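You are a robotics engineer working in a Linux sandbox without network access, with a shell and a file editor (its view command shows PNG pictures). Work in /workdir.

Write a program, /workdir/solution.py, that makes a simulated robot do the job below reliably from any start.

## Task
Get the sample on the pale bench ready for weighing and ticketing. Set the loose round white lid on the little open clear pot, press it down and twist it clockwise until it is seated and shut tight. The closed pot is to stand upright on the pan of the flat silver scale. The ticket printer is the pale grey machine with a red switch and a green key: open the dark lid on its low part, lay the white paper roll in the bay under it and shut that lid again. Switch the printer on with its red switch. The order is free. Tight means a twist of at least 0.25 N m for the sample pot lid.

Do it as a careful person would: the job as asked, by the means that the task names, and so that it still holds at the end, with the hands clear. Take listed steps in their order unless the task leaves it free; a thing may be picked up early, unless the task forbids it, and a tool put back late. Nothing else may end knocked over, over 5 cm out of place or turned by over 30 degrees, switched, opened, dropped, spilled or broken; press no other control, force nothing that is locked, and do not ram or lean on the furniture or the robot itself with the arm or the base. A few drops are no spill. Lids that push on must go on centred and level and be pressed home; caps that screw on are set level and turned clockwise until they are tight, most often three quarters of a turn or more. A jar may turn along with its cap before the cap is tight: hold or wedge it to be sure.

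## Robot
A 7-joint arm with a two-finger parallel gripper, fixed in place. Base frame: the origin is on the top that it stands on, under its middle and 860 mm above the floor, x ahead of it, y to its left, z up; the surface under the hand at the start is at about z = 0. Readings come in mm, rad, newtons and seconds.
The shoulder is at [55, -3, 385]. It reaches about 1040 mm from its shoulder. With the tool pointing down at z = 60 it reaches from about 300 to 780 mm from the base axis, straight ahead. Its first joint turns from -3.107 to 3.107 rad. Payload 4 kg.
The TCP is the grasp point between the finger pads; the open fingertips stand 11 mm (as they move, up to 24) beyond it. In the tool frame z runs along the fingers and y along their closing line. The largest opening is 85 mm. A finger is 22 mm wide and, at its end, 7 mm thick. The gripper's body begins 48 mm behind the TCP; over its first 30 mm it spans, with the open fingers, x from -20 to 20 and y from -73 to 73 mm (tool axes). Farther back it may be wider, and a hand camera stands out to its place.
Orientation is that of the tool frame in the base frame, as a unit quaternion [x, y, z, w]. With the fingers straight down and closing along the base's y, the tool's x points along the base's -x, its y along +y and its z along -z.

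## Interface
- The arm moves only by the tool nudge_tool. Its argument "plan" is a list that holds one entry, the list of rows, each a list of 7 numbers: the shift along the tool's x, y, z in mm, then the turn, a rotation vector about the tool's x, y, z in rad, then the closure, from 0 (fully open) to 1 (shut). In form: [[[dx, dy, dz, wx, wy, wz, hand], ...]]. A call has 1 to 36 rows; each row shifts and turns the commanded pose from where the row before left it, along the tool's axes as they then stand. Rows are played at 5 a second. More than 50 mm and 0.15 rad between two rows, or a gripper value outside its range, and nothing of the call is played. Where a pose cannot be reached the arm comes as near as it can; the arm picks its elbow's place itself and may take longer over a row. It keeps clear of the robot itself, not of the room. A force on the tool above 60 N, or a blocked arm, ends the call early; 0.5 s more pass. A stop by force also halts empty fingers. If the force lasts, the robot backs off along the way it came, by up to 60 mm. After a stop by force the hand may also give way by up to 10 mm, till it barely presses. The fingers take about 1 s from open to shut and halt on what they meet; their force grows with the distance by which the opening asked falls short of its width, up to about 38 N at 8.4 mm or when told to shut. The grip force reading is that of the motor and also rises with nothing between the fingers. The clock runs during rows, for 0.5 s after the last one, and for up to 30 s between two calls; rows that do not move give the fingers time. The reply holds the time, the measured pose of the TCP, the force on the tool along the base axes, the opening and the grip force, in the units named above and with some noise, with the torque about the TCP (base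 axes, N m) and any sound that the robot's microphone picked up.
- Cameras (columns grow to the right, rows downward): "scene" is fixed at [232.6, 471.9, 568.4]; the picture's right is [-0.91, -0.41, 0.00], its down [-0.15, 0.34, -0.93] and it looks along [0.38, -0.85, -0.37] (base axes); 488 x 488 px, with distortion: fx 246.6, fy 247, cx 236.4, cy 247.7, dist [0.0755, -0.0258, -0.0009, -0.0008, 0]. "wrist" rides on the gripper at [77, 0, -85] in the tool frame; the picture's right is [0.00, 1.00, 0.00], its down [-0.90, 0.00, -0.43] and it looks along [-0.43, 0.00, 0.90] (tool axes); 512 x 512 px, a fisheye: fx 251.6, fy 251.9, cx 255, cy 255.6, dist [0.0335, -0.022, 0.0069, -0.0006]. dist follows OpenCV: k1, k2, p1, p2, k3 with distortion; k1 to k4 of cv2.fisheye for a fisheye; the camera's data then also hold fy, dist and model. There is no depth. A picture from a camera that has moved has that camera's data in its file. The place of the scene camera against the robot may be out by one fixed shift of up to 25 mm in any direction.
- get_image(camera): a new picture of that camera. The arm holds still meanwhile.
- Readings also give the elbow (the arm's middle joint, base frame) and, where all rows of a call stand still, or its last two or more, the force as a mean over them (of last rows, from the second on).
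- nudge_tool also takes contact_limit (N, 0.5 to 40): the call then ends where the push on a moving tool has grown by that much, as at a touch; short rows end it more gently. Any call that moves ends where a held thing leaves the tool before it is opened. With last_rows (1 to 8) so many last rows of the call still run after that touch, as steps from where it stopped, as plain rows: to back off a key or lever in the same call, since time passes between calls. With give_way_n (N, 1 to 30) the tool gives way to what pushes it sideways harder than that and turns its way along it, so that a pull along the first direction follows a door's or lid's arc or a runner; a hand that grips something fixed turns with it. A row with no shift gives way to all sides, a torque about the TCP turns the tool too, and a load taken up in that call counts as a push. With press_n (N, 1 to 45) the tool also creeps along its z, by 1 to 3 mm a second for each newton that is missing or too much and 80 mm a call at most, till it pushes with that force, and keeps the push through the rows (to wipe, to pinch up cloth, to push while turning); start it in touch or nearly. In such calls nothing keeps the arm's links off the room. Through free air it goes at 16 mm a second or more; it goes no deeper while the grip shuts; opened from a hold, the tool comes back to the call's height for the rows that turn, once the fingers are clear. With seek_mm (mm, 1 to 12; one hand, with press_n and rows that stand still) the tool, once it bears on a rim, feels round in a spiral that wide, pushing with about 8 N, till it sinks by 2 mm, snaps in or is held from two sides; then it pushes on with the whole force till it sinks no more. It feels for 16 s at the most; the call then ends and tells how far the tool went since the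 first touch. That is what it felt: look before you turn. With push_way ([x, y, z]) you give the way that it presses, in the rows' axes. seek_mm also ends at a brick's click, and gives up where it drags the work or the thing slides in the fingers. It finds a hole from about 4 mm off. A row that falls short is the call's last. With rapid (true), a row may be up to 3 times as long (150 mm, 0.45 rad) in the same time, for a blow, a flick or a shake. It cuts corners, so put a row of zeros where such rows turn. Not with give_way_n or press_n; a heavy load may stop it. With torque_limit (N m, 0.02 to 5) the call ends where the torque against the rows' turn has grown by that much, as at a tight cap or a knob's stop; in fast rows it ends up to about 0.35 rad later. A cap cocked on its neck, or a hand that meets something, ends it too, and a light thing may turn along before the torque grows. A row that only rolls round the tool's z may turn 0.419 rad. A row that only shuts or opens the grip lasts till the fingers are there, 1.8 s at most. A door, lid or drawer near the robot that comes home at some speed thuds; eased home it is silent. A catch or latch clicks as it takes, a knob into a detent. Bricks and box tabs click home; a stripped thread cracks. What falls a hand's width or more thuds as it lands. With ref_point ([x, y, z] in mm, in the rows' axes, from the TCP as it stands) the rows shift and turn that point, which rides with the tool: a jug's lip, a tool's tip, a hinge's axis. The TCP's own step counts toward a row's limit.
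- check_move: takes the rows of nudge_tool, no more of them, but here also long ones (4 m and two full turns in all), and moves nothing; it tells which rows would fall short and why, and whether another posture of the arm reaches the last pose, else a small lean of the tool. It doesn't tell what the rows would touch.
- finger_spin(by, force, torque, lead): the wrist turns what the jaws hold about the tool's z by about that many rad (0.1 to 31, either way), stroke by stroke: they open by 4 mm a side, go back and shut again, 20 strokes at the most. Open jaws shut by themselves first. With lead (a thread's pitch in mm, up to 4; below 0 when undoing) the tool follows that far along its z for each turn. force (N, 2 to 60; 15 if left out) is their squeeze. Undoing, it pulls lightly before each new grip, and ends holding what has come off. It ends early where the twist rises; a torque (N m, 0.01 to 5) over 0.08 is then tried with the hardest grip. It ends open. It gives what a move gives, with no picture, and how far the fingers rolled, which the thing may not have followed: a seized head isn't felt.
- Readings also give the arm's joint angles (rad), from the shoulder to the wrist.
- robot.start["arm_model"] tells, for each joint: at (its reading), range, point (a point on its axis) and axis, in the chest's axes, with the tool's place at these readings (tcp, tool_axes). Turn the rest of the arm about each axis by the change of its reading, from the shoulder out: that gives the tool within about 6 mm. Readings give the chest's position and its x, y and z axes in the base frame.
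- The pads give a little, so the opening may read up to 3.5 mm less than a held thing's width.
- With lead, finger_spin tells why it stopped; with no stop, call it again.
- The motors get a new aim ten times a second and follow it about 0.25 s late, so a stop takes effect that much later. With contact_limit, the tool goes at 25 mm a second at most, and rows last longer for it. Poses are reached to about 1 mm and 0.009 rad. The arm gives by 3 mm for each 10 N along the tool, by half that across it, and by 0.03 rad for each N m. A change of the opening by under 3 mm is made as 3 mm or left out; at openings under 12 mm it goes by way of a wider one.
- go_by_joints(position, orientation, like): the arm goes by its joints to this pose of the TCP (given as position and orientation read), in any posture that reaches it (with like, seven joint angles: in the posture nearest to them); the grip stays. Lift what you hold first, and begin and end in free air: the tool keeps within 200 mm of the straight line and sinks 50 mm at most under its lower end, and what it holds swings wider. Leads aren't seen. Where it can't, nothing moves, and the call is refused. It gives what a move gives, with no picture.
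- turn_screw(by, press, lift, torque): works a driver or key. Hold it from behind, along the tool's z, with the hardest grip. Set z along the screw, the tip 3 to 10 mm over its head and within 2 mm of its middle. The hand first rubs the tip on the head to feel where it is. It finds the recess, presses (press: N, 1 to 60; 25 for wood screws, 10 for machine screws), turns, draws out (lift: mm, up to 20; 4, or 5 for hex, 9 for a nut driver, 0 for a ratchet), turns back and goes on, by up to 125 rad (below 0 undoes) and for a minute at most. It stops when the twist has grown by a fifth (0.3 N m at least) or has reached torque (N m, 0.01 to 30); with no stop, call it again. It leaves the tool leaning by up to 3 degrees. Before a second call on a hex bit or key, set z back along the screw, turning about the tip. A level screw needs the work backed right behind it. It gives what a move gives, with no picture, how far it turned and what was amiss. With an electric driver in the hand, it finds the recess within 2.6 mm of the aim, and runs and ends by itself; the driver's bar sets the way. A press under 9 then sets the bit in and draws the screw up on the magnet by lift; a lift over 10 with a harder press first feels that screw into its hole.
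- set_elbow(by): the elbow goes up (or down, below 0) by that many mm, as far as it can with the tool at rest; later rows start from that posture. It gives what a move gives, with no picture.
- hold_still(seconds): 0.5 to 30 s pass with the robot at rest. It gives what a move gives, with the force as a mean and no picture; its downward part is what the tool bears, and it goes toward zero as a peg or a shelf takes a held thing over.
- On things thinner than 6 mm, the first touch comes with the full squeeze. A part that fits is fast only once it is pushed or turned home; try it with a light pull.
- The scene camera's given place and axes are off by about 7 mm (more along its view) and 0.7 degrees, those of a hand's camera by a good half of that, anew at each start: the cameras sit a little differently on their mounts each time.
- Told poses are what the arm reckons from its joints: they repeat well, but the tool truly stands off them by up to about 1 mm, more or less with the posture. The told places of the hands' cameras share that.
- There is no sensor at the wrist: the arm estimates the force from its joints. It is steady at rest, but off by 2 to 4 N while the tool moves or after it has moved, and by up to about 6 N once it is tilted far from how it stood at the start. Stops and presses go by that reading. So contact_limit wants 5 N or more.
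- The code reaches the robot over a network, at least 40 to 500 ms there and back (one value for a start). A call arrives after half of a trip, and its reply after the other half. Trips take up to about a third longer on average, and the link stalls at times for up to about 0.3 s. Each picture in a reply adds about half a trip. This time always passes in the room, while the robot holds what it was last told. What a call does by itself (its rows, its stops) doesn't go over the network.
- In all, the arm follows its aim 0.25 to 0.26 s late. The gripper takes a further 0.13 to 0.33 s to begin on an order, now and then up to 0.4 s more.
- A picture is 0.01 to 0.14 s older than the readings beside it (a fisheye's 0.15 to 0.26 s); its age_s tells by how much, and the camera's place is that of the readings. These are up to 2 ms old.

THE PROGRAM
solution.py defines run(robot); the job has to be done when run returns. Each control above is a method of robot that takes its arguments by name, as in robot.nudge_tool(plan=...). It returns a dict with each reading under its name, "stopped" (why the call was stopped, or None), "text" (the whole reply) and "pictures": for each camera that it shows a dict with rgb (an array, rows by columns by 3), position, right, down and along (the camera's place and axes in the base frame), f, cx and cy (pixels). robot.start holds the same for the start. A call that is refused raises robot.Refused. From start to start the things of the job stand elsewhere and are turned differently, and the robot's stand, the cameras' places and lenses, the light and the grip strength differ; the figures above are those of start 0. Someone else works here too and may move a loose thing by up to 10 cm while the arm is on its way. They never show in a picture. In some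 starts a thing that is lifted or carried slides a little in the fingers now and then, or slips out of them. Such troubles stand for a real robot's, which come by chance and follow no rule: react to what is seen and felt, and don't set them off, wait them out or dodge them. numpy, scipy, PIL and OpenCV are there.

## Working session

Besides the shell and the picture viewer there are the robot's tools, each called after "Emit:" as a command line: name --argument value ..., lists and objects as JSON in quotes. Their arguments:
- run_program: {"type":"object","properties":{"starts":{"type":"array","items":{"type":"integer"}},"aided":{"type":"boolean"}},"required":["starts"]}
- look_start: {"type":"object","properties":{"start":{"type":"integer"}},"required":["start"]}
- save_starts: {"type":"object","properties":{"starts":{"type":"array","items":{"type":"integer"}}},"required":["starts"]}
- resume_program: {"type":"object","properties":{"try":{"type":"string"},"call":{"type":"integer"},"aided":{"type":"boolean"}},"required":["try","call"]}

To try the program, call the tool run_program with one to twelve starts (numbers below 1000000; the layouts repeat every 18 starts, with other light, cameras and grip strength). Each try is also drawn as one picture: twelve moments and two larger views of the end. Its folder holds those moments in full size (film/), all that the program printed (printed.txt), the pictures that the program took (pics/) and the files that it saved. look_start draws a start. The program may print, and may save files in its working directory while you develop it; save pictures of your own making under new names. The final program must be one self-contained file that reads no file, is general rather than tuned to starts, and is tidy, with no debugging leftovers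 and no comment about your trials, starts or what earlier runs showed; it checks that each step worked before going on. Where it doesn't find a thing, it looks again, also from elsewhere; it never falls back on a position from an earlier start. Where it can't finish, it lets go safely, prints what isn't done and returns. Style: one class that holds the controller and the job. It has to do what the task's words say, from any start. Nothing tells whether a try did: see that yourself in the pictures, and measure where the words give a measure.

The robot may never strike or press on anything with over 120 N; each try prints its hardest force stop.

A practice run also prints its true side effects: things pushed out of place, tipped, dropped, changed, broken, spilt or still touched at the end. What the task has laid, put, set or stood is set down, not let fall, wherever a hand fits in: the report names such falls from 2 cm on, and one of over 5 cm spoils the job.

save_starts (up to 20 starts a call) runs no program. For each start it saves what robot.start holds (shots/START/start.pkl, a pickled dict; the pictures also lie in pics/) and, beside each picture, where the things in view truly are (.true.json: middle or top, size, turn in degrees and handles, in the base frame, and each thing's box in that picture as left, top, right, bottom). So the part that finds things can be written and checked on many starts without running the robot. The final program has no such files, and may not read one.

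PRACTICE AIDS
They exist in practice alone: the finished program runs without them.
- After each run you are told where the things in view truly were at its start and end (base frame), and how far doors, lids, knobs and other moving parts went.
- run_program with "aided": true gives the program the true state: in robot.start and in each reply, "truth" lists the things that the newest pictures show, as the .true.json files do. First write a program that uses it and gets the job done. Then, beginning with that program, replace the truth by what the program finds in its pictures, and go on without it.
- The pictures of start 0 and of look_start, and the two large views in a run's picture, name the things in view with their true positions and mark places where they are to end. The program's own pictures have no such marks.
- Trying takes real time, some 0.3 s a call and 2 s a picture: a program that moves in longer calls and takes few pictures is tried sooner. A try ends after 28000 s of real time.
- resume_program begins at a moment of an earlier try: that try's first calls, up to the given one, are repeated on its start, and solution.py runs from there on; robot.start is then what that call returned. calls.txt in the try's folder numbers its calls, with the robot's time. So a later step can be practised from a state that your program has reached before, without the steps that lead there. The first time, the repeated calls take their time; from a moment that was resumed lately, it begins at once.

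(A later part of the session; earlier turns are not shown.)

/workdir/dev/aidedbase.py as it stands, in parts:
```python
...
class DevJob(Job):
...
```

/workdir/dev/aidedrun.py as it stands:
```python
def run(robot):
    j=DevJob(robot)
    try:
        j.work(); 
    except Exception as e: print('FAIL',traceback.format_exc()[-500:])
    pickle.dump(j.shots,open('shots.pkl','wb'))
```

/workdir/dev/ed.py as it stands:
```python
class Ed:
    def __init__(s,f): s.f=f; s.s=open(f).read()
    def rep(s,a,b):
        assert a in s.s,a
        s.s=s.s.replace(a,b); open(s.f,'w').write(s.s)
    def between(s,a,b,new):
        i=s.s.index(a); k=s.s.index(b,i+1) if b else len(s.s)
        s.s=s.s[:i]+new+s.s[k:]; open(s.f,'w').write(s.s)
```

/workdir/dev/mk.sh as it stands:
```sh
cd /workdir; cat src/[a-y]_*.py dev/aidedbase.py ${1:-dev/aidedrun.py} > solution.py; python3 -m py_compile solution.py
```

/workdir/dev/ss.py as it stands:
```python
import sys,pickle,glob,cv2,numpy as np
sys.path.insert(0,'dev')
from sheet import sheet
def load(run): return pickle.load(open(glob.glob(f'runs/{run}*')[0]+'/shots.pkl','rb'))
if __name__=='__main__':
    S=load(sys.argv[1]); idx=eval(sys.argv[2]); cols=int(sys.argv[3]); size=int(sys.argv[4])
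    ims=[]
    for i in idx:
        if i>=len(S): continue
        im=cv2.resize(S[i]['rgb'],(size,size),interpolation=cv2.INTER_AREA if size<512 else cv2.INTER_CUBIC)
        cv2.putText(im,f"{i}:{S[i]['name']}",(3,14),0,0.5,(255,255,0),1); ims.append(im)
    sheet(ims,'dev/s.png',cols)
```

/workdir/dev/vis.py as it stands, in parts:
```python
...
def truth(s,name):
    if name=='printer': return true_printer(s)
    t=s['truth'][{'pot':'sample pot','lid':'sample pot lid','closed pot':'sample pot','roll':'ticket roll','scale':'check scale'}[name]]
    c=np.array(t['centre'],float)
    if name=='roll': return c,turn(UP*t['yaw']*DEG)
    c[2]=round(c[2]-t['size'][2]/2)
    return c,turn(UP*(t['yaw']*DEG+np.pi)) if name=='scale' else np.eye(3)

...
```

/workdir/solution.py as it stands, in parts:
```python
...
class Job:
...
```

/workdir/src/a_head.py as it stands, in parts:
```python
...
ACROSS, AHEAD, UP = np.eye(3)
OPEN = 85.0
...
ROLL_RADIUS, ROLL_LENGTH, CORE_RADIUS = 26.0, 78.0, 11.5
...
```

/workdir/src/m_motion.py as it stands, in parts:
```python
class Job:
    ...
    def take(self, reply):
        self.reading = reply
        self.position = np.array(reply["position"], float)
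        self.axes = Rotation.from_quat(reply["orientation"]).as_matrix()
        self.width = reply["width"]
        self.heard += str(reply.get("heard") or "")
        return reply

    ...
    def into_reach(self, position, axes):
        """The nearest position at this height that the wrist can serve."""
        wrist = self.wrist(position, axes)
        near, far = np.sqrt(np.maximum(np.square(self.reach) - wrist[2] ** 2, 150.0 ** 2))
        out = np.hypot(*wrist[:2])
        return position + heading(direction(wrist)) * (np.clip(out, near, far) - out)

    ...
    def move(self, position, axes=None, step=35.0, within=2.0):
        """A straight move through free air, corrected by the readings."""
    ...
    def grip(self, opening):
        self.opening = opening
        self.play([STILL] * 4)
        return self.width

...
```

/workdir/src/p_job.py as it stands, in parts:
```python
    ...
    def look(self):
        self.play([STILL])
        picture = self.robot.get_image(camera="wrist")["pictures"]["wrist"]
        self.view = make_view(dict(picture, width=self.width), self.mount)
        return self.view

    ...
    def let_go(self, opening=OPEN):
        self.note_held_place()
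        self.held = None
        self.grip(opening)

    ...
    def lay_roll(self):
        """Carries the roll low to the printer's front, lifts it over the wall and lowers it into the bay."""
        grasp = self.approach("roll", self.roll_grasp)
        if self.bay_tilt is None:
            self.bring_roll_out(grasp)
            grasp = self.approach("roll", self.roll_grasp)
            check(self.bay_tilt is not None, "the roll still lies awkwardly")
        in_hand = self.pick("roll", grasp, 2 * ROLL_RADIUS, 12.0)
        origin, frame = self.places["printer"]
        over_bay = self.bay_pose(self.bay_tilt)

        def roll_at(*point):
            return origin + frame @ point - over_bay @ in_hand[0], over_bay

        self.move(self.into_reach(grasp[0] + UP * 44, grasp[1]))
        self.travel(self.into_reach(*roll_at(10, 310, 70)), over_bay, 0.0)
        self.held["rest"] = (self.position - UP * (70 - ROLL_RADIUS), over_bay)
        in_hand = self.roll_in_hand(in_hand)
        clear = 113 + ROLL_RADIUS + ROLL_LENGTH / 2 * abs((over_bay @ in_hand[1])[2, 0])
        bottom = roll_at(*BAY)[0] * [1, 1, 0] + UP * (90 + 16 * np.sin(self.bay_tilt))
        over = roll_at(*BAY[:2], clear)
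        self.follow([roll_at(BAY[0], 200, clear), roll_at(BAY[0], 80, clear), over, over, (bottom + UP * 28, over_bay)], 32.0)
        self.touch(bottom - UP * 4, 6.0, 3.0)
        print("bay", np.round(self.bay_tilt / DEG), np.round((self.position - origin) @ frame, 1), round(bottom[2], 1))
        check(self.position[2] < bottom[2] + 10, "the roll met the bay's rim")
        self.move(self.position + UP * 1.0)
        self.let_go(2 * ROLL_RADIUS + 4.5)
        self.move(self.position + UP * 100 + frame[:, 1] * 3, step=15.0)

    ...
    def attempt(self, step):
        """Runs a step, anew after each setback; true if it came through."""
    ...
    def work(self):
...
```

Emit:
run_program --starts '[104,102]' --aided true

```text
start 104: the program ran to its end; ended at 392 s after 237 calls; force stops 0; side effects: ticket roll was let fall 2 cm into its place; picture: runs/046_start104/film.png
truly, at the start (base frame, mm): sample pot middle [410.0, 88.0, 20.0], turned 3.0 degrees; check scale pan top [410.0, -258.0, 18.0], turned 180.0 degrees; ticket roll lid middle [731.0, -439.0, 110.0], turned to -0.0 degrees (shut 0.0, open 105.0); ticket roll middle [925.0, -49.0, 26.0], turned -127.0 degrees; slate blue tester bottle pump middle [310.0, -487.0, 194.0], slid to -0.0 (shut 0.0, open 8.0); copper brown shampoo bottle pump middle [182.0, -497.0, 206.0], slid to -0.0 (shut 0.0, open 8.0); white price ticket middle [300.0, -700.0, 457.0], turned 180.0 degrees
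truly, at the end (base frame, mm): sample pot middle [409.0, -257.0, 38.0], turned -109.0 degrees; check scale pan top [410.0, -258.0, 18.0], turned 180.0 degrees; ticket roll lid middle [731.0, -439.0, 110.0], turned to -0.0 degrees (shut 0.0, open 105.0); sample pot lid middle [409.0, -257.0, 55.0], turned -179.0 degrees; slate blue tester bottle pump middle [310.0, -487.0, 194.0], slid to -0.0 (shut 0.0, open 8.0); check scale middle [410.0, -240.0, 9.0], turned 180.0 degrees; check scale tare button middle [355.0, -154.0, 19.0], slid to -0.0 (shut 0.0, open 2.0); copper brown shampoo bottle pump middle [182.0, -497.0, 206.0], slid to -0.0 (shut 0.0, open 8.0); rubber stamp middle [600.0, -300.0, 39.0], turned -170.0 degrees; slate blue tester bottle middle [310.0, -490.0, 88.0], turned 180.0 degrees; ink pad middle [480.0, -470.0, 8.0], turned 180.0 degrees; return slip card middle [630.0, -175.0, 0.0], turned -176.0 degrees; copper brown shampoo bottle middle [180.0, -500.0, 93.0], turned 180.0 degrees; green print key middle [708.0, -366.0, 73.0], slid to -0.0 (shut 0.0, open 4.0); sage green hair oil box flap middle [70.0, -478.0, 152.0], turned to -0.0 degrees (shut 0.0, open 160.0); price ticket station plug middle [590.0, -558.0, 85.0], turned 180.0 degrees
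truly, parts that move: ticket roll lid turns from 0 (shut) to 105 (open) degrees: -0 at the start, -0 to 103.9 on the way, -0 at the end; slate blue tester bottle pump slides from 0 (shut) to 8 (open) mm: -0 at the start, -0 to -0 on the way, -0 at the end; copper brown shampoo bottle pump slides from 0 (shut) to 8 (open) mm: -0 at the start, -0 to -0 on the way, -0 at the end; plum shampoo box flap turns from 0 (shut) to 160 (open) degrees: -0 at the start, -0 to -0 on the way, -0 at the end; sage green hair oil box flap turns from 0 (shut) to 160 (open) degrees: -0 at the start, -0 to -0 on the way, -0 at the end; sage green hair oil box flap turns from 0 (shut) to 160 (open) degrees: -0 at the start, -0 to -0 on the way, -0 at the end; coral body wash bottle pump slides from 0 (shut) to 8 (open) mm: -0 at the start, -0 to -0 on the way, -0 at the end; ticket station power switch turns from -8 (shut) to 8 (open) degrees: -8 at the start, -8 to 8 on the way, 8 at the end
grip roll 51.5 39.5; Setback: the roll slipped out of the fingers.
grip roll 78.0 39.8; JUMP approach [-0.3  0.6 -0.5  1.9  2.   0.8 -2.3] [ 0.   0.5  0.   2.   2.   0.6 -2.4]
grip roll 51.5 40.0; held [-2.3  0.3  1.7] 1.0; bay 16.0 [ 0.4 57.  95.5] 94.4
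grip lid 50.8 18.1; neck [ 0.4  0.1 -3.3] 0.0 0.58 neck [-0.9  1.3 -3.2] 0.0 0.59 neck [ 0.9  0.9 -3. ] 0.0 0.61 turned -3.2 (303, -23)
tight [ 6.9  1.6 -1.4] 43.7 16.8 (295, -83) probe 54.8 (290, -109)
grip closed pot 50.8 18.9; The job is done.

start 102: the program ran to its end; ended at 331 s after 206 calls; force stops 0; side effects: none; picture: runs/046_start102/film.png
truly, at the start (base frame, mm): sample pot middle [694.0, -13.0, 20.0], turned 120.0 degrees; check scale pan top [540.0, 258.0, 18.0], turned 0.0 degrees; ticket roll lid middle [219.0, 439.0, 110.0], turned to -0.0 degrees (shut 0.0, open 105.0); ticket roll middle [322.0, -61.0, 26.0], turned 171.0 degrees; ticket station power switch middle [187.0, 364.0, 72.0], turned to -8.0 degrees (shut -8.0, open 8.0); sample pot lid middle [380.0, 40.0, 6.0], turned 0.0 degrees; check scale tare button middle [595.0, 154.0, 19.0], slid to -0.0 (shut 0.0, open 2.0); check scale middle [540.0, 240.0, 9.0], turned 0.0 degrees; return slip card middle [320.0, 175.0, 0.0], turned 4.0 degrees; rubber stamp middle [350.0, 300.0, 39.0], turned 10.0 degrees
truly, at the end (base frame, mm): sample pot middle [541.0, 258.0, 38.0], turned 11.0 degrees; check scale pan top [540.0, 258.0, 18.0], turned 0.0 degrees; ticket roll lid middle [219.0, 439.0, 110.0], turned to -0.0 degrees (shut 0.0, open 105.0); ticket station power switch middle [187.0, 364.0, 72.0], turned to 8.0 degrees (shut -8.0, open 8.0); sample pot lid middle [541.0, 258.0, 55.0], turned -18.0 degrees; check scale middle [540.0, 240.0, 9.0], turned 0.0 degrees; slate blue tester bottle pump middle [640.0, 487.0, 194.0], slid to -0.0 (shut 0.0, open 8.0); check scale tare button middle [595.0, 154.0, 19.0], slid to -0.0 (shut 0.0, open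 2.0); rubber stamp middle [350.0, 300.0, 39.0], turned 10.0 degrees; slate blue tester bottle middle [640.0, 490.0, 88.0], turned 0.0 degrees; return slip card middle [320.0, 175.0, 0.0], turned 4.0 degrees; copper brown shampoo bottle pump middle [768.0, 496.0, 206.0], slid to -0.0 (shut 0.0, open 8.0); ink pad middle [470.0, 470.0, 8.0], turned 0.0 degrees; green print key middle [242.0, 365.0, 73.0], slid to -0.0 (shut 0.0, open 4.0); price ticket station plug middle [360.0, 558.0, 85.0], turned 0.0 degrees; copper brown shampoo bottle middle [770.0, 500.0, 93.0], turned 0.0 degrees
truly, parts that move: ticket roll lid turns from 0 (shut) to 105 (open) degrees: -0 at the start, -0 to 105 on the way, -0 at the end; ticket station power switch turns from -8 (shut) to 8 (open) degrees: -8 at the start, -8 to 8 on the way, 8 at the end; check scale tare button slides from 0 (shut) to 2 (open) mm: -0 at the start, -0 to -0 on the way, -0 at the end; green print key slides from 0 (shut) to 4 (open) mm: -0 at the start, -0 to -0 on the way, -0 at the end; spray bottle trigger turns from 0 (shut) to 20 (open) degrees: -0 at the start, -0 to -0 on the way, -0 at the end; slate blue tester bottle pump slides from 0 (shut) to 8 (open) mm: -0 at the start, -0 to -0 on the way, -0 at the end; copper brown shampoo bottle pump slides from 0 (shut) to 8 (open) mm: -0 at the start, -0 to -0 on the way, -0 at the end; hair oil box flap turns from 0 (shut) to 160 (open) degrees: -0 at the start, -0 to -0 on the way, -0 at the end
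grip roll 52.0 38.6; held [1.4 0.2 2.2] 1.0; bay 0.0 [-0.2 56.8 90.1] 90.0
JUMP attempt [-0.7  0.8 -1.3  2.2 -0.5  0.7  2.4] [ 0.2  0.4  0.   2.3 -1.   1.3  3.1]
JUMP look_at_printer [-0.4  0.5 -0.7  2.3 -0.9  1.   2.9] [ 0.2  0.3  0.   2.3 -1.   1.3  3.1]
grip lid 50.8 18.3; neck [ 0.5  0.5 -0.1] 0.0 0.88 turned -3.3 (344, 93)
grip closed pot 50.0 17.7; tight [12.1 -1.2 -0.8] 47.7 16.0 (334, 37) probe 53.3 (331, 11)
grip closed pot 50.4 18.2; ERR close scale [1. 2. 0.]
The job is done.
```

```bash
cd /workdir; cat > dev/_t.py <<'E'
exec(open('dev/vis.py').read())
r=sys.argv[1]
S=load(r); G=[l.split()[0] for l in open(f'runs/{r}/calls.txt') if 'get_image' in l]
for g,s in zip(G,S):
    t=s['truth'].get('ticket roll')
    if s['name'] in ('roll','roll_in_hand','look_at_printer'): print(g,s['name'],np.round(s['tool'][0]),t['centre'],t['yaw'])
E
python3 dev/_t.py 046_start104; grep -h "bay" runs/0[34]*_start*/printed.txt | sed 's/.*held/held/' | cut -c1-70 | tail -32
```

```text
53 look_at_printer [ 681. -283.  195.] [925.0, -49.0, 26.0] -127.0
63 look_at_printer [ 679. -285.  195.] [925.0, -49.0, 26.0] -127.0
68 roll [892. -22. 138.] [925.0, -49.0, 26.0] -127.0
81 look_at_printer [ 680. -285.  196.] [970.0, -81.0, 26.0] -123.0
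85 roll [887. -30. 138.] [970.0, -81.0, 26.0] -123.0
90 roll [884. -24.  39.] [970.0, -81.0, 26.0] -123.0
107 roll [ 744. -167.  144.] [740.0, -174.0, 26.0] -123.0
115 roll_in_hand [ 735. -191.   85.] [739.0, -193.0, 69.0] -180.0
125 look_at_printer [ 679. -285.  195.] [736.0, -452.0, 61.0] -180.0
140 look_at_printer [ 680. -285.  195.] [736.0, -452.0, 61.0] -180.0
145 look_at_printer [ 680. -285.  196.] [736.0, -452.0, 61.0] -180.0
158 look_at_printer [ 678. -285.  196.] [736.0, -452.0, 61.0] -180.0
held [ 1.4 -0.1  4. ] 1.0; bay 6.0 [ 1.6 56.  91.5] 91.7
held [ 1.6 -1.   3. ] 1.0; bay 6.0 [ 3.3 55.9 91.7] 91.7
held [2.3 0.1 1.5] 1.0; bay 32.0 [ -5.4  56.9 100. ] 98.5
held [ 1.8 -0.8  1.8] 1.0; bay 14.0 [ 0.6 56.5 94.7] 93.9
held [ 1.2 -0.4  2.6] 1.0; bay 6.0 [ 0.8 56.3 91. ] 91.7
held [-1.2 -0.2  2.5] 1.0; bay 8.0 [ 0.8 56.7 91.1] 92.2
held [1.9 0.3 2.5] 1.0; bay 6.0 [ 3.7 55.8 91.5] 91.7
held [1.8 1.5 3. ] 1.0; bay 8.0 [ 0.4 57.1 92.6] 92.2
held [ 0.1 -0.4  2.7] 1.0; bay 12.0 [-1.6 57.2 93. ] 93.3
held [ 1.8 -0.3  3.2] 1.0; bay 16.0 [-0.4 57.  93.4] 94.4
held [-1.5  0.8  1.9] 1.0; bay 16.0 [-0.4 56.3 94.5] 94.4
held [2.  0.3 2.7] 1.0; bay 16.0 [-0.3 56.3 93.6] 94.4
held [0.7 0.2 3.9] 1.0; bay 6.0 [ 1.7 55.9 92.1] 91.7
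held [-1.   0.7  2.8] 1.0; bay 2.0 [ 1.7 56.2 90.1] 90.6
held [ 1.3 -0.2  2.2] 1.0; bay 6.0 [ 0.4 55.9 90.5] 91.7
held [ 1.4 -0.   2.7] 1.0; bay 8.0 [ 2.1 56.2 92. ] 92.2
held [-1.8  1.8  2.6] 1.0; bay 16.0 [-0.5 56.  93.5] 94.4
held [ 0.9 -0.4  0.9] 1.0; bay 6.0 [ 0.5 56.2 91.3] 91.7
held [ 2.1 -0.8  1.6] 1.0; bay 6.0 [ 3.2 56.2 91.6] 91.7
held [-0.5 -0.2  0.3] 0.96; bay 8.0 [-1.  57.  92.3] 92.2
held [1.9 0.5 2. ] 1.0; bay 6.0 [ 2.9 55.9 90.9] 91.7
held [ 2.1 -0.1  2.2] 1.0; bay 6.0 [ 1.5 56.2 90.9] 91.7
held [-1.8  0.4  3.1] 1.0; bay 14.0 [ 2.3 57.1 93. ] 93.9
held [ 2.5 -0.5  2.8] 1.0; bay 12.0 [ 1.3 57.  92.6] 93.3
held [1.4 0.2 2.2] 1.0; bay 0.0 [-0.2 56.8 90.1] 90.0
held [-2.3  0.3  1.7] 1.0; bay 16.0 [ 0.4 57.  95.5] 94.4
```

```bash
cd /workdir; cat > dev/e11.py <<'E'
def run(robot):
    j=DevJob(robot); print(j.position,j.width,j.reading['force'])
    for op in (48.0,51.0,52.0,53.0,54.0,56.5):
        j.grip(op)
        rep=robot.get_image(camera='wrist'); j.take(rep)
        print(op,j.width,j.reading['gripper_force'],j.position,j.reading['force'],j.truth['ticket roll']['centre'])
    j.move(j.position+UP*100,step=15.0)
E
sh dev/mk.sh dev/e11.py
```

```text
(no output)
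```

Emit:
resume_program --try "046_start104" --call 117 --aided true

```text
start 104: the program crashed; ended at 200 s after 2 calls; force stops 0; side effects: roll is still touched; station is still touched; picture: runs/047_start104/film.png
truly, at the start (base frame, mm): sample pot middle [410.0, 88.0, 20.0], turned 3.0 degrees; check scale pan top [410.0, -258.0, 18.0], turned 180.0 degrees; ticket roll lid middle [731.0, -439.0, 110.0], turned to -0.0 degrees (shut 0.0, open 105.0); ticket roll middle [925.0, -49.0, 26.0], turned -127.0 degrees; slate blue tester bottle pump middle [310.0, -487.0, 194.0], slid to -0.0 (shut 0.0, open 8.0); copper brown shampoo bottle pump middle [182.0, -497.0, 206.0], slid to -0.0 (shut 0.0, open 8.0); white price ticket middle [300.0, -700.0, 457.0], turned 180.0 degrees
truly, at the end (base frame, mm): sample pot middle [410.0, 88.0, 20.0], turned 3.0 degrees; check scale pan top [410.0, -258.0, 18.0], turned 180.0 degrees; ticket roll lid middle [731.0, -519.0, 172.0], turned to 103.9 degrees (shut 0.0, open 105.0); ticket roll middle [735.0, -448.0, 80.0], turned -179.0 degrees; price ticket station middle [791.0, -422.0, 95.0], turned 180.0 degrees; price ticket station cord middle [633.0, -535.0, 14.0]; price ticket station plug middle [590.0, -558.0, 85.0], turned 180.0 degrees; rubber stamp middle [600.0, -300.0, 39.0], turned -170.0 degrees; ink pad middle [480.0, -470.0, 8.0], turned 180.0 degrees; old yellow offer ticket middle [820.0, -180.0, 0.0], turned 168.0 degrees; spray bottle middle [1020.0, -510.0, 135.0], turned -120.0 degrees; return slip card middle [630.0, -175.0, 0.0], turned -176.0 degrees; sponge middle [1020.0, -360.0, 16.0]; check scale middle [410.0, -240.0, 9.0], turned 180.0 degrees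; slate blue tester bottle middle [310.0, -490.0, 88.0], turned 180.0 degrees; sample pot lid middle [570.0, -40.0, 6.0], turned 180.0 degrees
truly, parts that move: ticket roll lid turns from 0 (shut) to 105 (open) degrees: -0 at the start, -0 to 103.9 on the way, 103.9 at the end; slate blue tester bottle pump slides from 0 (shut) to 8 (open) mm: -0 at the start, -0 to -0 on the way, -0 at the end; copper brown shampoo bottle pump slides from 0 (shut) to 8 (open) mm: -0 at the start, -0 to -0 on the way, -0 at the end; plum shampoo box flap turns from 0 (shut) to 160 (open) degrees: -0 at the start, -0 to -0 on the way, -0 at the end; sage green hair oil box flap turns from 0 (shut) to 160 (open) degrees: -0 at the start, -0 to -0 on the way, -0 at the end; sage green hair oil box flap turns from 0 (shut) to 160 (open) degrees: -0 at the start, -0 to -0 on the way, -0 at the end; coral body wash bottle pump slides from 0 (shut) to 8 (open) mm: -0 at the start, -0 to -0 on the way, -0 at the end; check scale tare button slides from 0 (shut) to 2 (open) mm: -0 at the start, -0 to -0 on the way, -0 at the end
[ 729.7 -446.    94.4] 51.5 [-0.7, -0.1, 4.2]
Traceback (most recent call last):
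  File "solution.py", line 1144, in run
    rep=robot.get_image(camera='wrist'); j.take(rep)
                                         ~~~~~~^^^^^
  File "solution.py", line 1102, in take
    return Job.take(s,rep)
           ~~~~~~~~^^^^^^^
  File "solution.py", line 500, in take
    self.position = np.array(reply["position"], float)
                             ~~~~~^^^^^^^^^^^^
KeyError: 'position'
```

```bash
cd /workdir; cat > dev/e11.py <<'E'
def run(robot):
    j=DevJob(robot); print(j.position,j.width,j.reading['force'])
    for op in (48.0,51.0,54.0,57.0):
        j.grip(op); j.look()
        print(op,j.width,j.reading['gripper_force'],j.position,j.reading['force'],j.truth['ticket roll']['centre'])
    j.move(j.position+UP*100,step=15.0)
E
sh dev/mk.sh dev/e11.py
```

```text
(no output)
```

Emit:
resume_program --try "046_start104" --call 117 --aided true

```text
start 104: the program ran to its end; ended at 212 s after 14 calls; force stops 0; side effects: none; picture: runs/048_start104/film.png
truly, at the start (base frame, mm): sample pot middle [410.0, 88.0, 20.0], turned 3.0 degrees; check scale pan top [410.0, -258.0, 18.0], turned 180.0 degrees; ticket roll lid middle [731.0, -439.0, 110.0], turned to -0.0 degrees (shut 0.0, open 105.0); ticket roll middle [925.0, -49.0, 26.0], turned -127.0 degrees; slate blue tester bottle pump middle [310.0, -487.0, 194.0], slid to -0.0 (shut 0.0, open 8.0); copper brown shampoo bottle pump middle [182.0, -497.0, 206.0], slid to -0.0 (shut 0.0, open 8.0); white price ticket middle [300.0, -700.0, 457.0], turned 180.0 degrees
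truly, at the end (base frame, mm): sample pot middle [410.0, 88.0, 20.0], turned 3.0 degrees; check scale pan top [410.0, -258.0, 18.0], turned 180.0 degrees; ticket roll lid middle [731.0, -520.0, 172.0], turned to 105.0 degrees (shut 0.0, open 105.0); ticket roll middle [736.0, -452.0, 61.0], turned -180.0 degrees; ticket station power switch middle [763.0, -364.0, 72.0], turned to -8.0 degrees (shut -8.0, open 8.0); price ticket station middle [791.0, -422.0, 95.0], turned 180.0 degrees; price ticket station plug middle [590.0, -558.0, 85.0], turned 180.0 degrees; price ticket station cord middle [633.0, -535.0, 14.0]; rubber stamp middle [600.0, -300.0, 39.0], turned -170.0 degrees; ink pad middle [480.0, -470.0, 8.0], turned 180.0 degrees; spray bottle middle [1020.0, -510.0, 135.0], turned -120.0 degrees; old yellow offer ticket middle [820.0, -180.0, 0.0], turned 168.0 degrees; return slip card middle [630.0, -175.0, 0.0], turned -176.0 degrees; sponge middle [1020.0, -360.0, 16.0]; check scale middle [410.0, -240.0, 9.0], turned 180.0 degrees; slate blue tester bottle middle [310.0, -490.0, 88.0], turned 180.0 degrees
truly, parts that move: ticket roll lid turns from 0 (shut) to 105 (open) degrees: -0 at the start, -0 to 105 on the way, 105 at the end; slate blue tester bottle pump slides from 0 (shut) to 8 (open) mm: -0 at the start, -0 to -0 on the way, -0 at the end; copper brown shampoo bottle pump slides from 0 (shut) to 8 (open) mm: -0 at the start, -0 to -0 on the way, -0 at the end; ticket station power switch turns from -8 (shut) to 8 (open) degrees: -8 at the start, -8 to -8 on the way, -8 at the end
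[ 729.7 -446.    94.4] 51.5 [-0.7, -0.1, 4.2]
48.0 51.5 21.0 [ 729.5 -446.    94.1] [0.9, -1.0, 1.2] [735.0, -448.0, 80.0]
51.0 50.5 0.1 [ 729.4 -445.7   94.4] [-0.6, 0.8, 0.3] [736.0, -452.0, 61.0]
54.0 54.5 0.2 [ 729.4 -445.8   94.6] [-0.8, 0.5, 0.8] [736.0, -452.0, 61.0]
57.0 57.5 0.0 [ 729.3 -445.8   94.7] [-0.9, 0.5, 0.6] [736.0, -452.0, 61.0]
```

```bash
cd /workdir; cat > dev/_e.py <<'E'
from ed import Ed
e=Ed('src/p_job.py')
e.rep('''        self.move(self.position + UP * 1.0)
        self.let_go(2 * ROLL_RADIUS + 4.5)''','''        self.let_go(2 * ROLL_RADIUS + 3.5)''')
E
PYTHONPATH=dev python3 dev/_e.py
cat > dev/e11.py <<'E'
def run(robot):
    j=DevJob(robot); j.grip(OPEN); j.move(j.into_reach(j.position+UP*100,j.axes))
    print(j.attempt(j.calibrate), j.attempt(j.load_printer), j.truth['ticket roll'])
    pickle.dump(j.shots,open('shots.pkl','wb'))
E
sh dev/mk.sh dev/e11.py
```

```text
(no output)
```

Emit:
resume_program --try "042_start104" --call 73 --aided true

```text
start 104: the program ran to its end; ended at 431 s after 221 calls; force stops 0; side effects: none; picture: runs/049_start104/film.png
truly, at the start (base frame, mm): sample pot middle [410.0, 88.0, 20.0], turned 3.0 degrees; check scale pan top [410.0, -258.0, 18.0], turned 180.0 degrees; ticket roll lid middle [731.0, -439.0, 110.0], turned to -0.0 degrees (shut 0.0, open 105.0); ticket roll middle [925.0, -49.0, 26.0], turned -127.0 degrees; slate blue tester bottle pump middle [310.0, -487.0, 194.0], slid to -0.0 (shut 0.0, open 8.0); copper brown shampoo bottle pump middle [182.0, -497.0, 206.0], slid to -0.0 (shut 0.0, open 8.0); white price ticket middle [300.0, -700.0, 457.0], turned 180.0 degrees
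truly, at the end (base frame, mm): sample pot middle [410.0, 88.0, 20.0], turned 3.0 degrees; check scale pan top [410.0, -258.0, 18.0], turned 180.0 degrees; ticket roll lid middle [731.0, -518.0, 173.0], turned to 103.1 degrees (shut 0.0, open 105.0); ticket roll middle [1037.0, 15.0, 26.0], turned 147.0 degrees
truly, parts that move: ticket roll lid turns from 0 (shut) to 105 (open) degrees: -0 at the start, -0 to 103.1 on the way, 103.1 at the end; slate blue tester bottle pump slides from 0 (shut) to 8 (open) mm: -0 at the start, -0 to -0 on the way, -0 at the end; copper brown shampoo bottle pump slides from 0 (shut) to 8 (open) mm: -0 at the start, -0 to -0 on the way, -0 at the end; plum shampoo box flap turns from 0 (shut) to 160 (open) degrees: -0 at the start, -0 to -0 on the way, -0 at the end; coral body wash bottle pump slides from 0 (shut) to 8 (open) mm: -0 at the start, -0 to -0 on the way, -0 at the end; hair oil box flap turns from 0 (shut) to 160 (open) degrees: -0 at the start, -0 to -0 on the way, -0 at the end; ticket station power switch turns from -8 (shut) to 8 (open) degrees: -8 at the start, -8 to -8 on the way, -8 at the end; sage green hair oil box flap turns from 0 (shut) to 160 (open) degrees: -0 at the start, -0 to -0 on the way, -0 at the end
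MISS survey printer
MISS survey printer
Setback: the printer was not found.
MISS survey printer
Setback: the printer was not found.
MISS survey printer
Setback: the printer was not found.
MISS survey printer
Setback: the printer was not found.
MISS survey printer
Setback: the printer was not found.
MISS survey printer
Setback: the printer was not found.
True False {'name': 'ticket roll', 'centre': [1037.0, 15.0, 26.0], 'size': [78.0, 52.0, 52.0], 'yaw': 147.0, 'tilt': 2, 'foot_top_z': [-1.0, 53.0]}
```

```bash
cd /workdir; cat > dev/e11.py <<'E'
def run(robot):
    j=DevJob(robot); j.grip(OPEN); j.move(j.into_reach(j.position+UP*100,j.axes))
    j.attempt(j.calibrate); j.places['printer']=(np.array([730.,-503,0]),np.eye(3))
    print(j.attempt(j.load_printer), j.truth['ticket roll'])
    pickle.dump(j.shots,open('shots.pkl','wb'))
E
sh dev/mk.sh dev/e11.py
```

```text
(no output)
```

Emit:
resume_program --try "042_start104" --call 73 --aided true

```text
start 104: the program ran to its end; ended at 395 s after 142 calls; force stops 0; side effects: none; picture: runs/050_start104/film.png
truly, at the start (base frame, mm): sample pot middle [410.0, 88.0, 20.0], turned 3.0 degrees; check scale pan top [410.0, -258.0, 18.0], turned 180.0 degrees; ticket roll lid middle [731.0, -439.0, 110.0], turned to -0.0 degrees (shut 0.0, open 105.0); ticket roll middle [925.0, -49.0, 26.0], turned -127.0 degrees; slate blue tester bottle pump middle [310.0, -487.0, 194.0], slid to -0.0 (shut 0.0, open 8.0); copper brown shampoo bottle pump middle [182.0, -497.0, 206.0], slid to -0.0 (shut 0.0, open 8.0); white price ticket middle [300.0, -700.0, 457.0], turned 180.0 degrees
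truly, at the end (base frame, mm): sample pot middle [410.0, 88.0, 20.0], turned 3.0 degrees; check scale pan top [410.0, -258.0, 18.0], turned 180.0 degrees; ticket roll lid middle [731.0, -439.0, 110.0], turned to -0.0 degrees (shut 0.0, open 105.0); ticket station power switch middle [763.0, -364.0, 72.0], turned to -8.0 degrees (shut -8.0, open 8.0); green print key middle [708.0, -365.0, 73.0], slid to -0.0 (shut 0.0, open 4.0); rubber stamp middle [600.0, -300.0, 39.0], turned -170.0 degrees; return slip card middle [630.0, -175.0, 0.0], turned -176.0 degrees; price ticket station middle [791.0, -422.0, 95.0], turned 180.0 degrees; old yellow offer ticket middle [821.0, -179.0, 0.0], turned 168.0 degrees; price ticket station plug middle [590.0, -558.0, 85.0], turned 180.0 degrees; price ticket station cord middle [633.0, -535.0, 14.0]; ink pad middle [480.0, -470.0, 8.0], turned 180.0 degrees; sample pot lid middle [570.0, -40.0, 6.0], turned 180.0 degrees; check scale middle [410.0, -240.0, 9.0], turned 180.0 degrees; sponge middle [1020.0, -360.0, 16.0]; check scale tare button middle [355.0, -154.0, 19.0], slid to -0.0 (shut 0.0, open 2.0)
truly, parts that move: ticket roll lid turns from 0 (shut) to 105 (open) degrees: -0 at the start, -0 to 103.1 on the way, -0 at the end; slate blue tester bottle pump slides from 0 (shut) to 8 (open) mm: -0 at the start, -0 to -0 on the way, -0 at the end; copper brown shampoo bottle pump slides from 0 (shut) to 8 (open) mm: -0 at the start, -0 to -0 on the way, -0 at the end; plum shampoo box flap turns from 0 (shut) to 160 (open) degrees: -0 at the start, -0 to -0 on the way, -0 at the end; coral body wash bottle pump slides from 0 (shut) to 8 (open) mm: -0 at the start, -0 to -0 on the way, -0 at the end; hair oil box flap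 turns from 0 (shut) to 160 (open) degrees: -0 at the start, -0 to -0 on the way, -0 at the end; ticket station power switch turns from -8 (shut) to 8 (open) degrees: -8 at the start, -8 to -8 on the way, -8 at the end; sage green hair oil box flap turns from 0 (shut) to 160 (open) degrees: -0 at the start, -0 to -0 on the way, -0 at the end
MISS survey printer
grip roll 51.5 40.2; JUMP approach [ 0.   0.9  0.7  0.8  2.7 -1.3 -0.2] [-0.2  0.9  0.   0.7  0.1  1.3  2.7]
grip roll 52.0 39.3; held [ 8.3  0.5 -7.1] 0.62; Setback: the roll has slid in the fingers.
grip roll 51.5 39.2; held [-1.6  0.6  2.2] 1.0; bay 16.0 [ 0.  57.  94.8] 94.4
True {'name': 'ticket roll', 'centre': [734.0, -451.0, 61.0], 'size': [78.0, 52.0, 52.0], 'yaw': 180.0, 'tilt': 8, 'foot_top_z': [32.0, 90.0]}
```

```bash
cd /workdir; cp src/p_job.py dev/p_job_prints.py; python3 - <<'E'
import re
s=open('src/p_job.py').read()
s=''.join(l for l in s.splitlines(True) if not re.match(r'\s+print\(("grip"|"held"|"bay"|"neck"|"turned"|"tight"|"probe"|self\.rel)',l))
open('src/p_job.py','w').write(s)
E
grep -n "print(\|rel()" src/*.py
cat > dev/final.sh <<'E'
cd /workdir; cat src/[a-y]_*.py > solution.py; printf '\n\ndef run(robot):\n    Job(robot).work()\n' >> solution.py; python3 -m py_compile solution.py
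E
sh dev/final.sh; python3 -m pyflakes solution.py 2>&1 | head; python3 - <<'E'
import ast,re
s=open('/workdir/solution.py').read(); t=ast.parse(s)
names=set()
for n in ast.walk(t):
    if isinstance(n,(ast.FunctionDef,)): names.add(n.name)
for n in t.body:
    if isinstance(n,ast.Assign):
        for x in ast.walk(n.targets[0]):
            if isinstance(x,ast.Name): names.add(x.id)
    if isinstance(n,(ast.Import,ast.ImportFrom)):
        for a in n.names: names.add(a.asname or a.name)
names|=set(re.findall(r'self\.(\w+) =',s))
for k in sorted(names):
    c=len(re.findall(r'\b'+k+r'\b',s))
    if c<3 and not re.search(r'def '+k,s) or c<2: print(k,c)
print(max(map(len,s.split('\n'))),s.count('\n'))
E
grep -n "heard" solution.py; grep -n -B2 -A1 "^def unit\|^class Job\|^def make_view" solution.py
```

```text
src/p_job.py:111:            print(f"While backing off: {trouble}.")
src/p_job.py:424:                print(f"Setback: {trouble}.")
src/p_job.py:436:        print("Not done: " + "; ".join(undone) + "." if undone else "The job is done.")
python3.13: No module named pyflakes
CORE_RADIUS 2
FROM_SIDE 2
PRESSING_REACH 2
TIGHT 2
TWISTING_REACH 2
__init__ 1
cycle 2
hand_length 2
least_squares 2
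run 1
suppress 2
survey_radii 2
147 1080
485:        self.heard = ""
503:        self.heard += str(reply.get("heard") or "")
38-FROM_SIDE = [(bearing, tilt) for tilt in (55, 47, 63) for bearing in (-20, -30, -10)]
39-
40:def unit(v):
41-    v = np.asarray(v, float)
--
103-
104-
105:def make_view(picture, mount):
106-    """A wrist picture with the camera's corrected pose, its brightness, its red against its blue, and where the hand hides nothing."""
--
470-    return np.mean(green - (red + blue) / 2 > 30) > 0.1
471-
472:class Job:
473-    def __init__(self, robot):
```

```bash
cd /workdir; cat > dev/_e.py <<'E'
from ed import Ed
e=Ed('src/m_motion.py')
e.rep('''        self.heard = ""\n''','')
e.rep('''        self.heard += str(reply.get("heard") or "")\n''','')
E
PYTHONPATH=dev python3 dev/_e.py
for f in src/b_math.py src/m_motion.py; do sed -i '1i\\' $f; done
sh dev/final.sh; python3 - <<'E'
import re
L=open('/workdir/solution.py').read().split('\n')
for i,l in enumerate(L):
    if re.match(r'(def|class) ',l) and not (L[i-1]=='' and L[i-2]=='' and L[i-3]!=''): print(i,l)
    if re.match(r'    def ',l) and not (L[i-1]=='' or L[i-1].startswith('class') or L[i-1].endswith('"""') or L[i-1].startswith('def')): print(i,l)
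E
```

```text
(no output)
```

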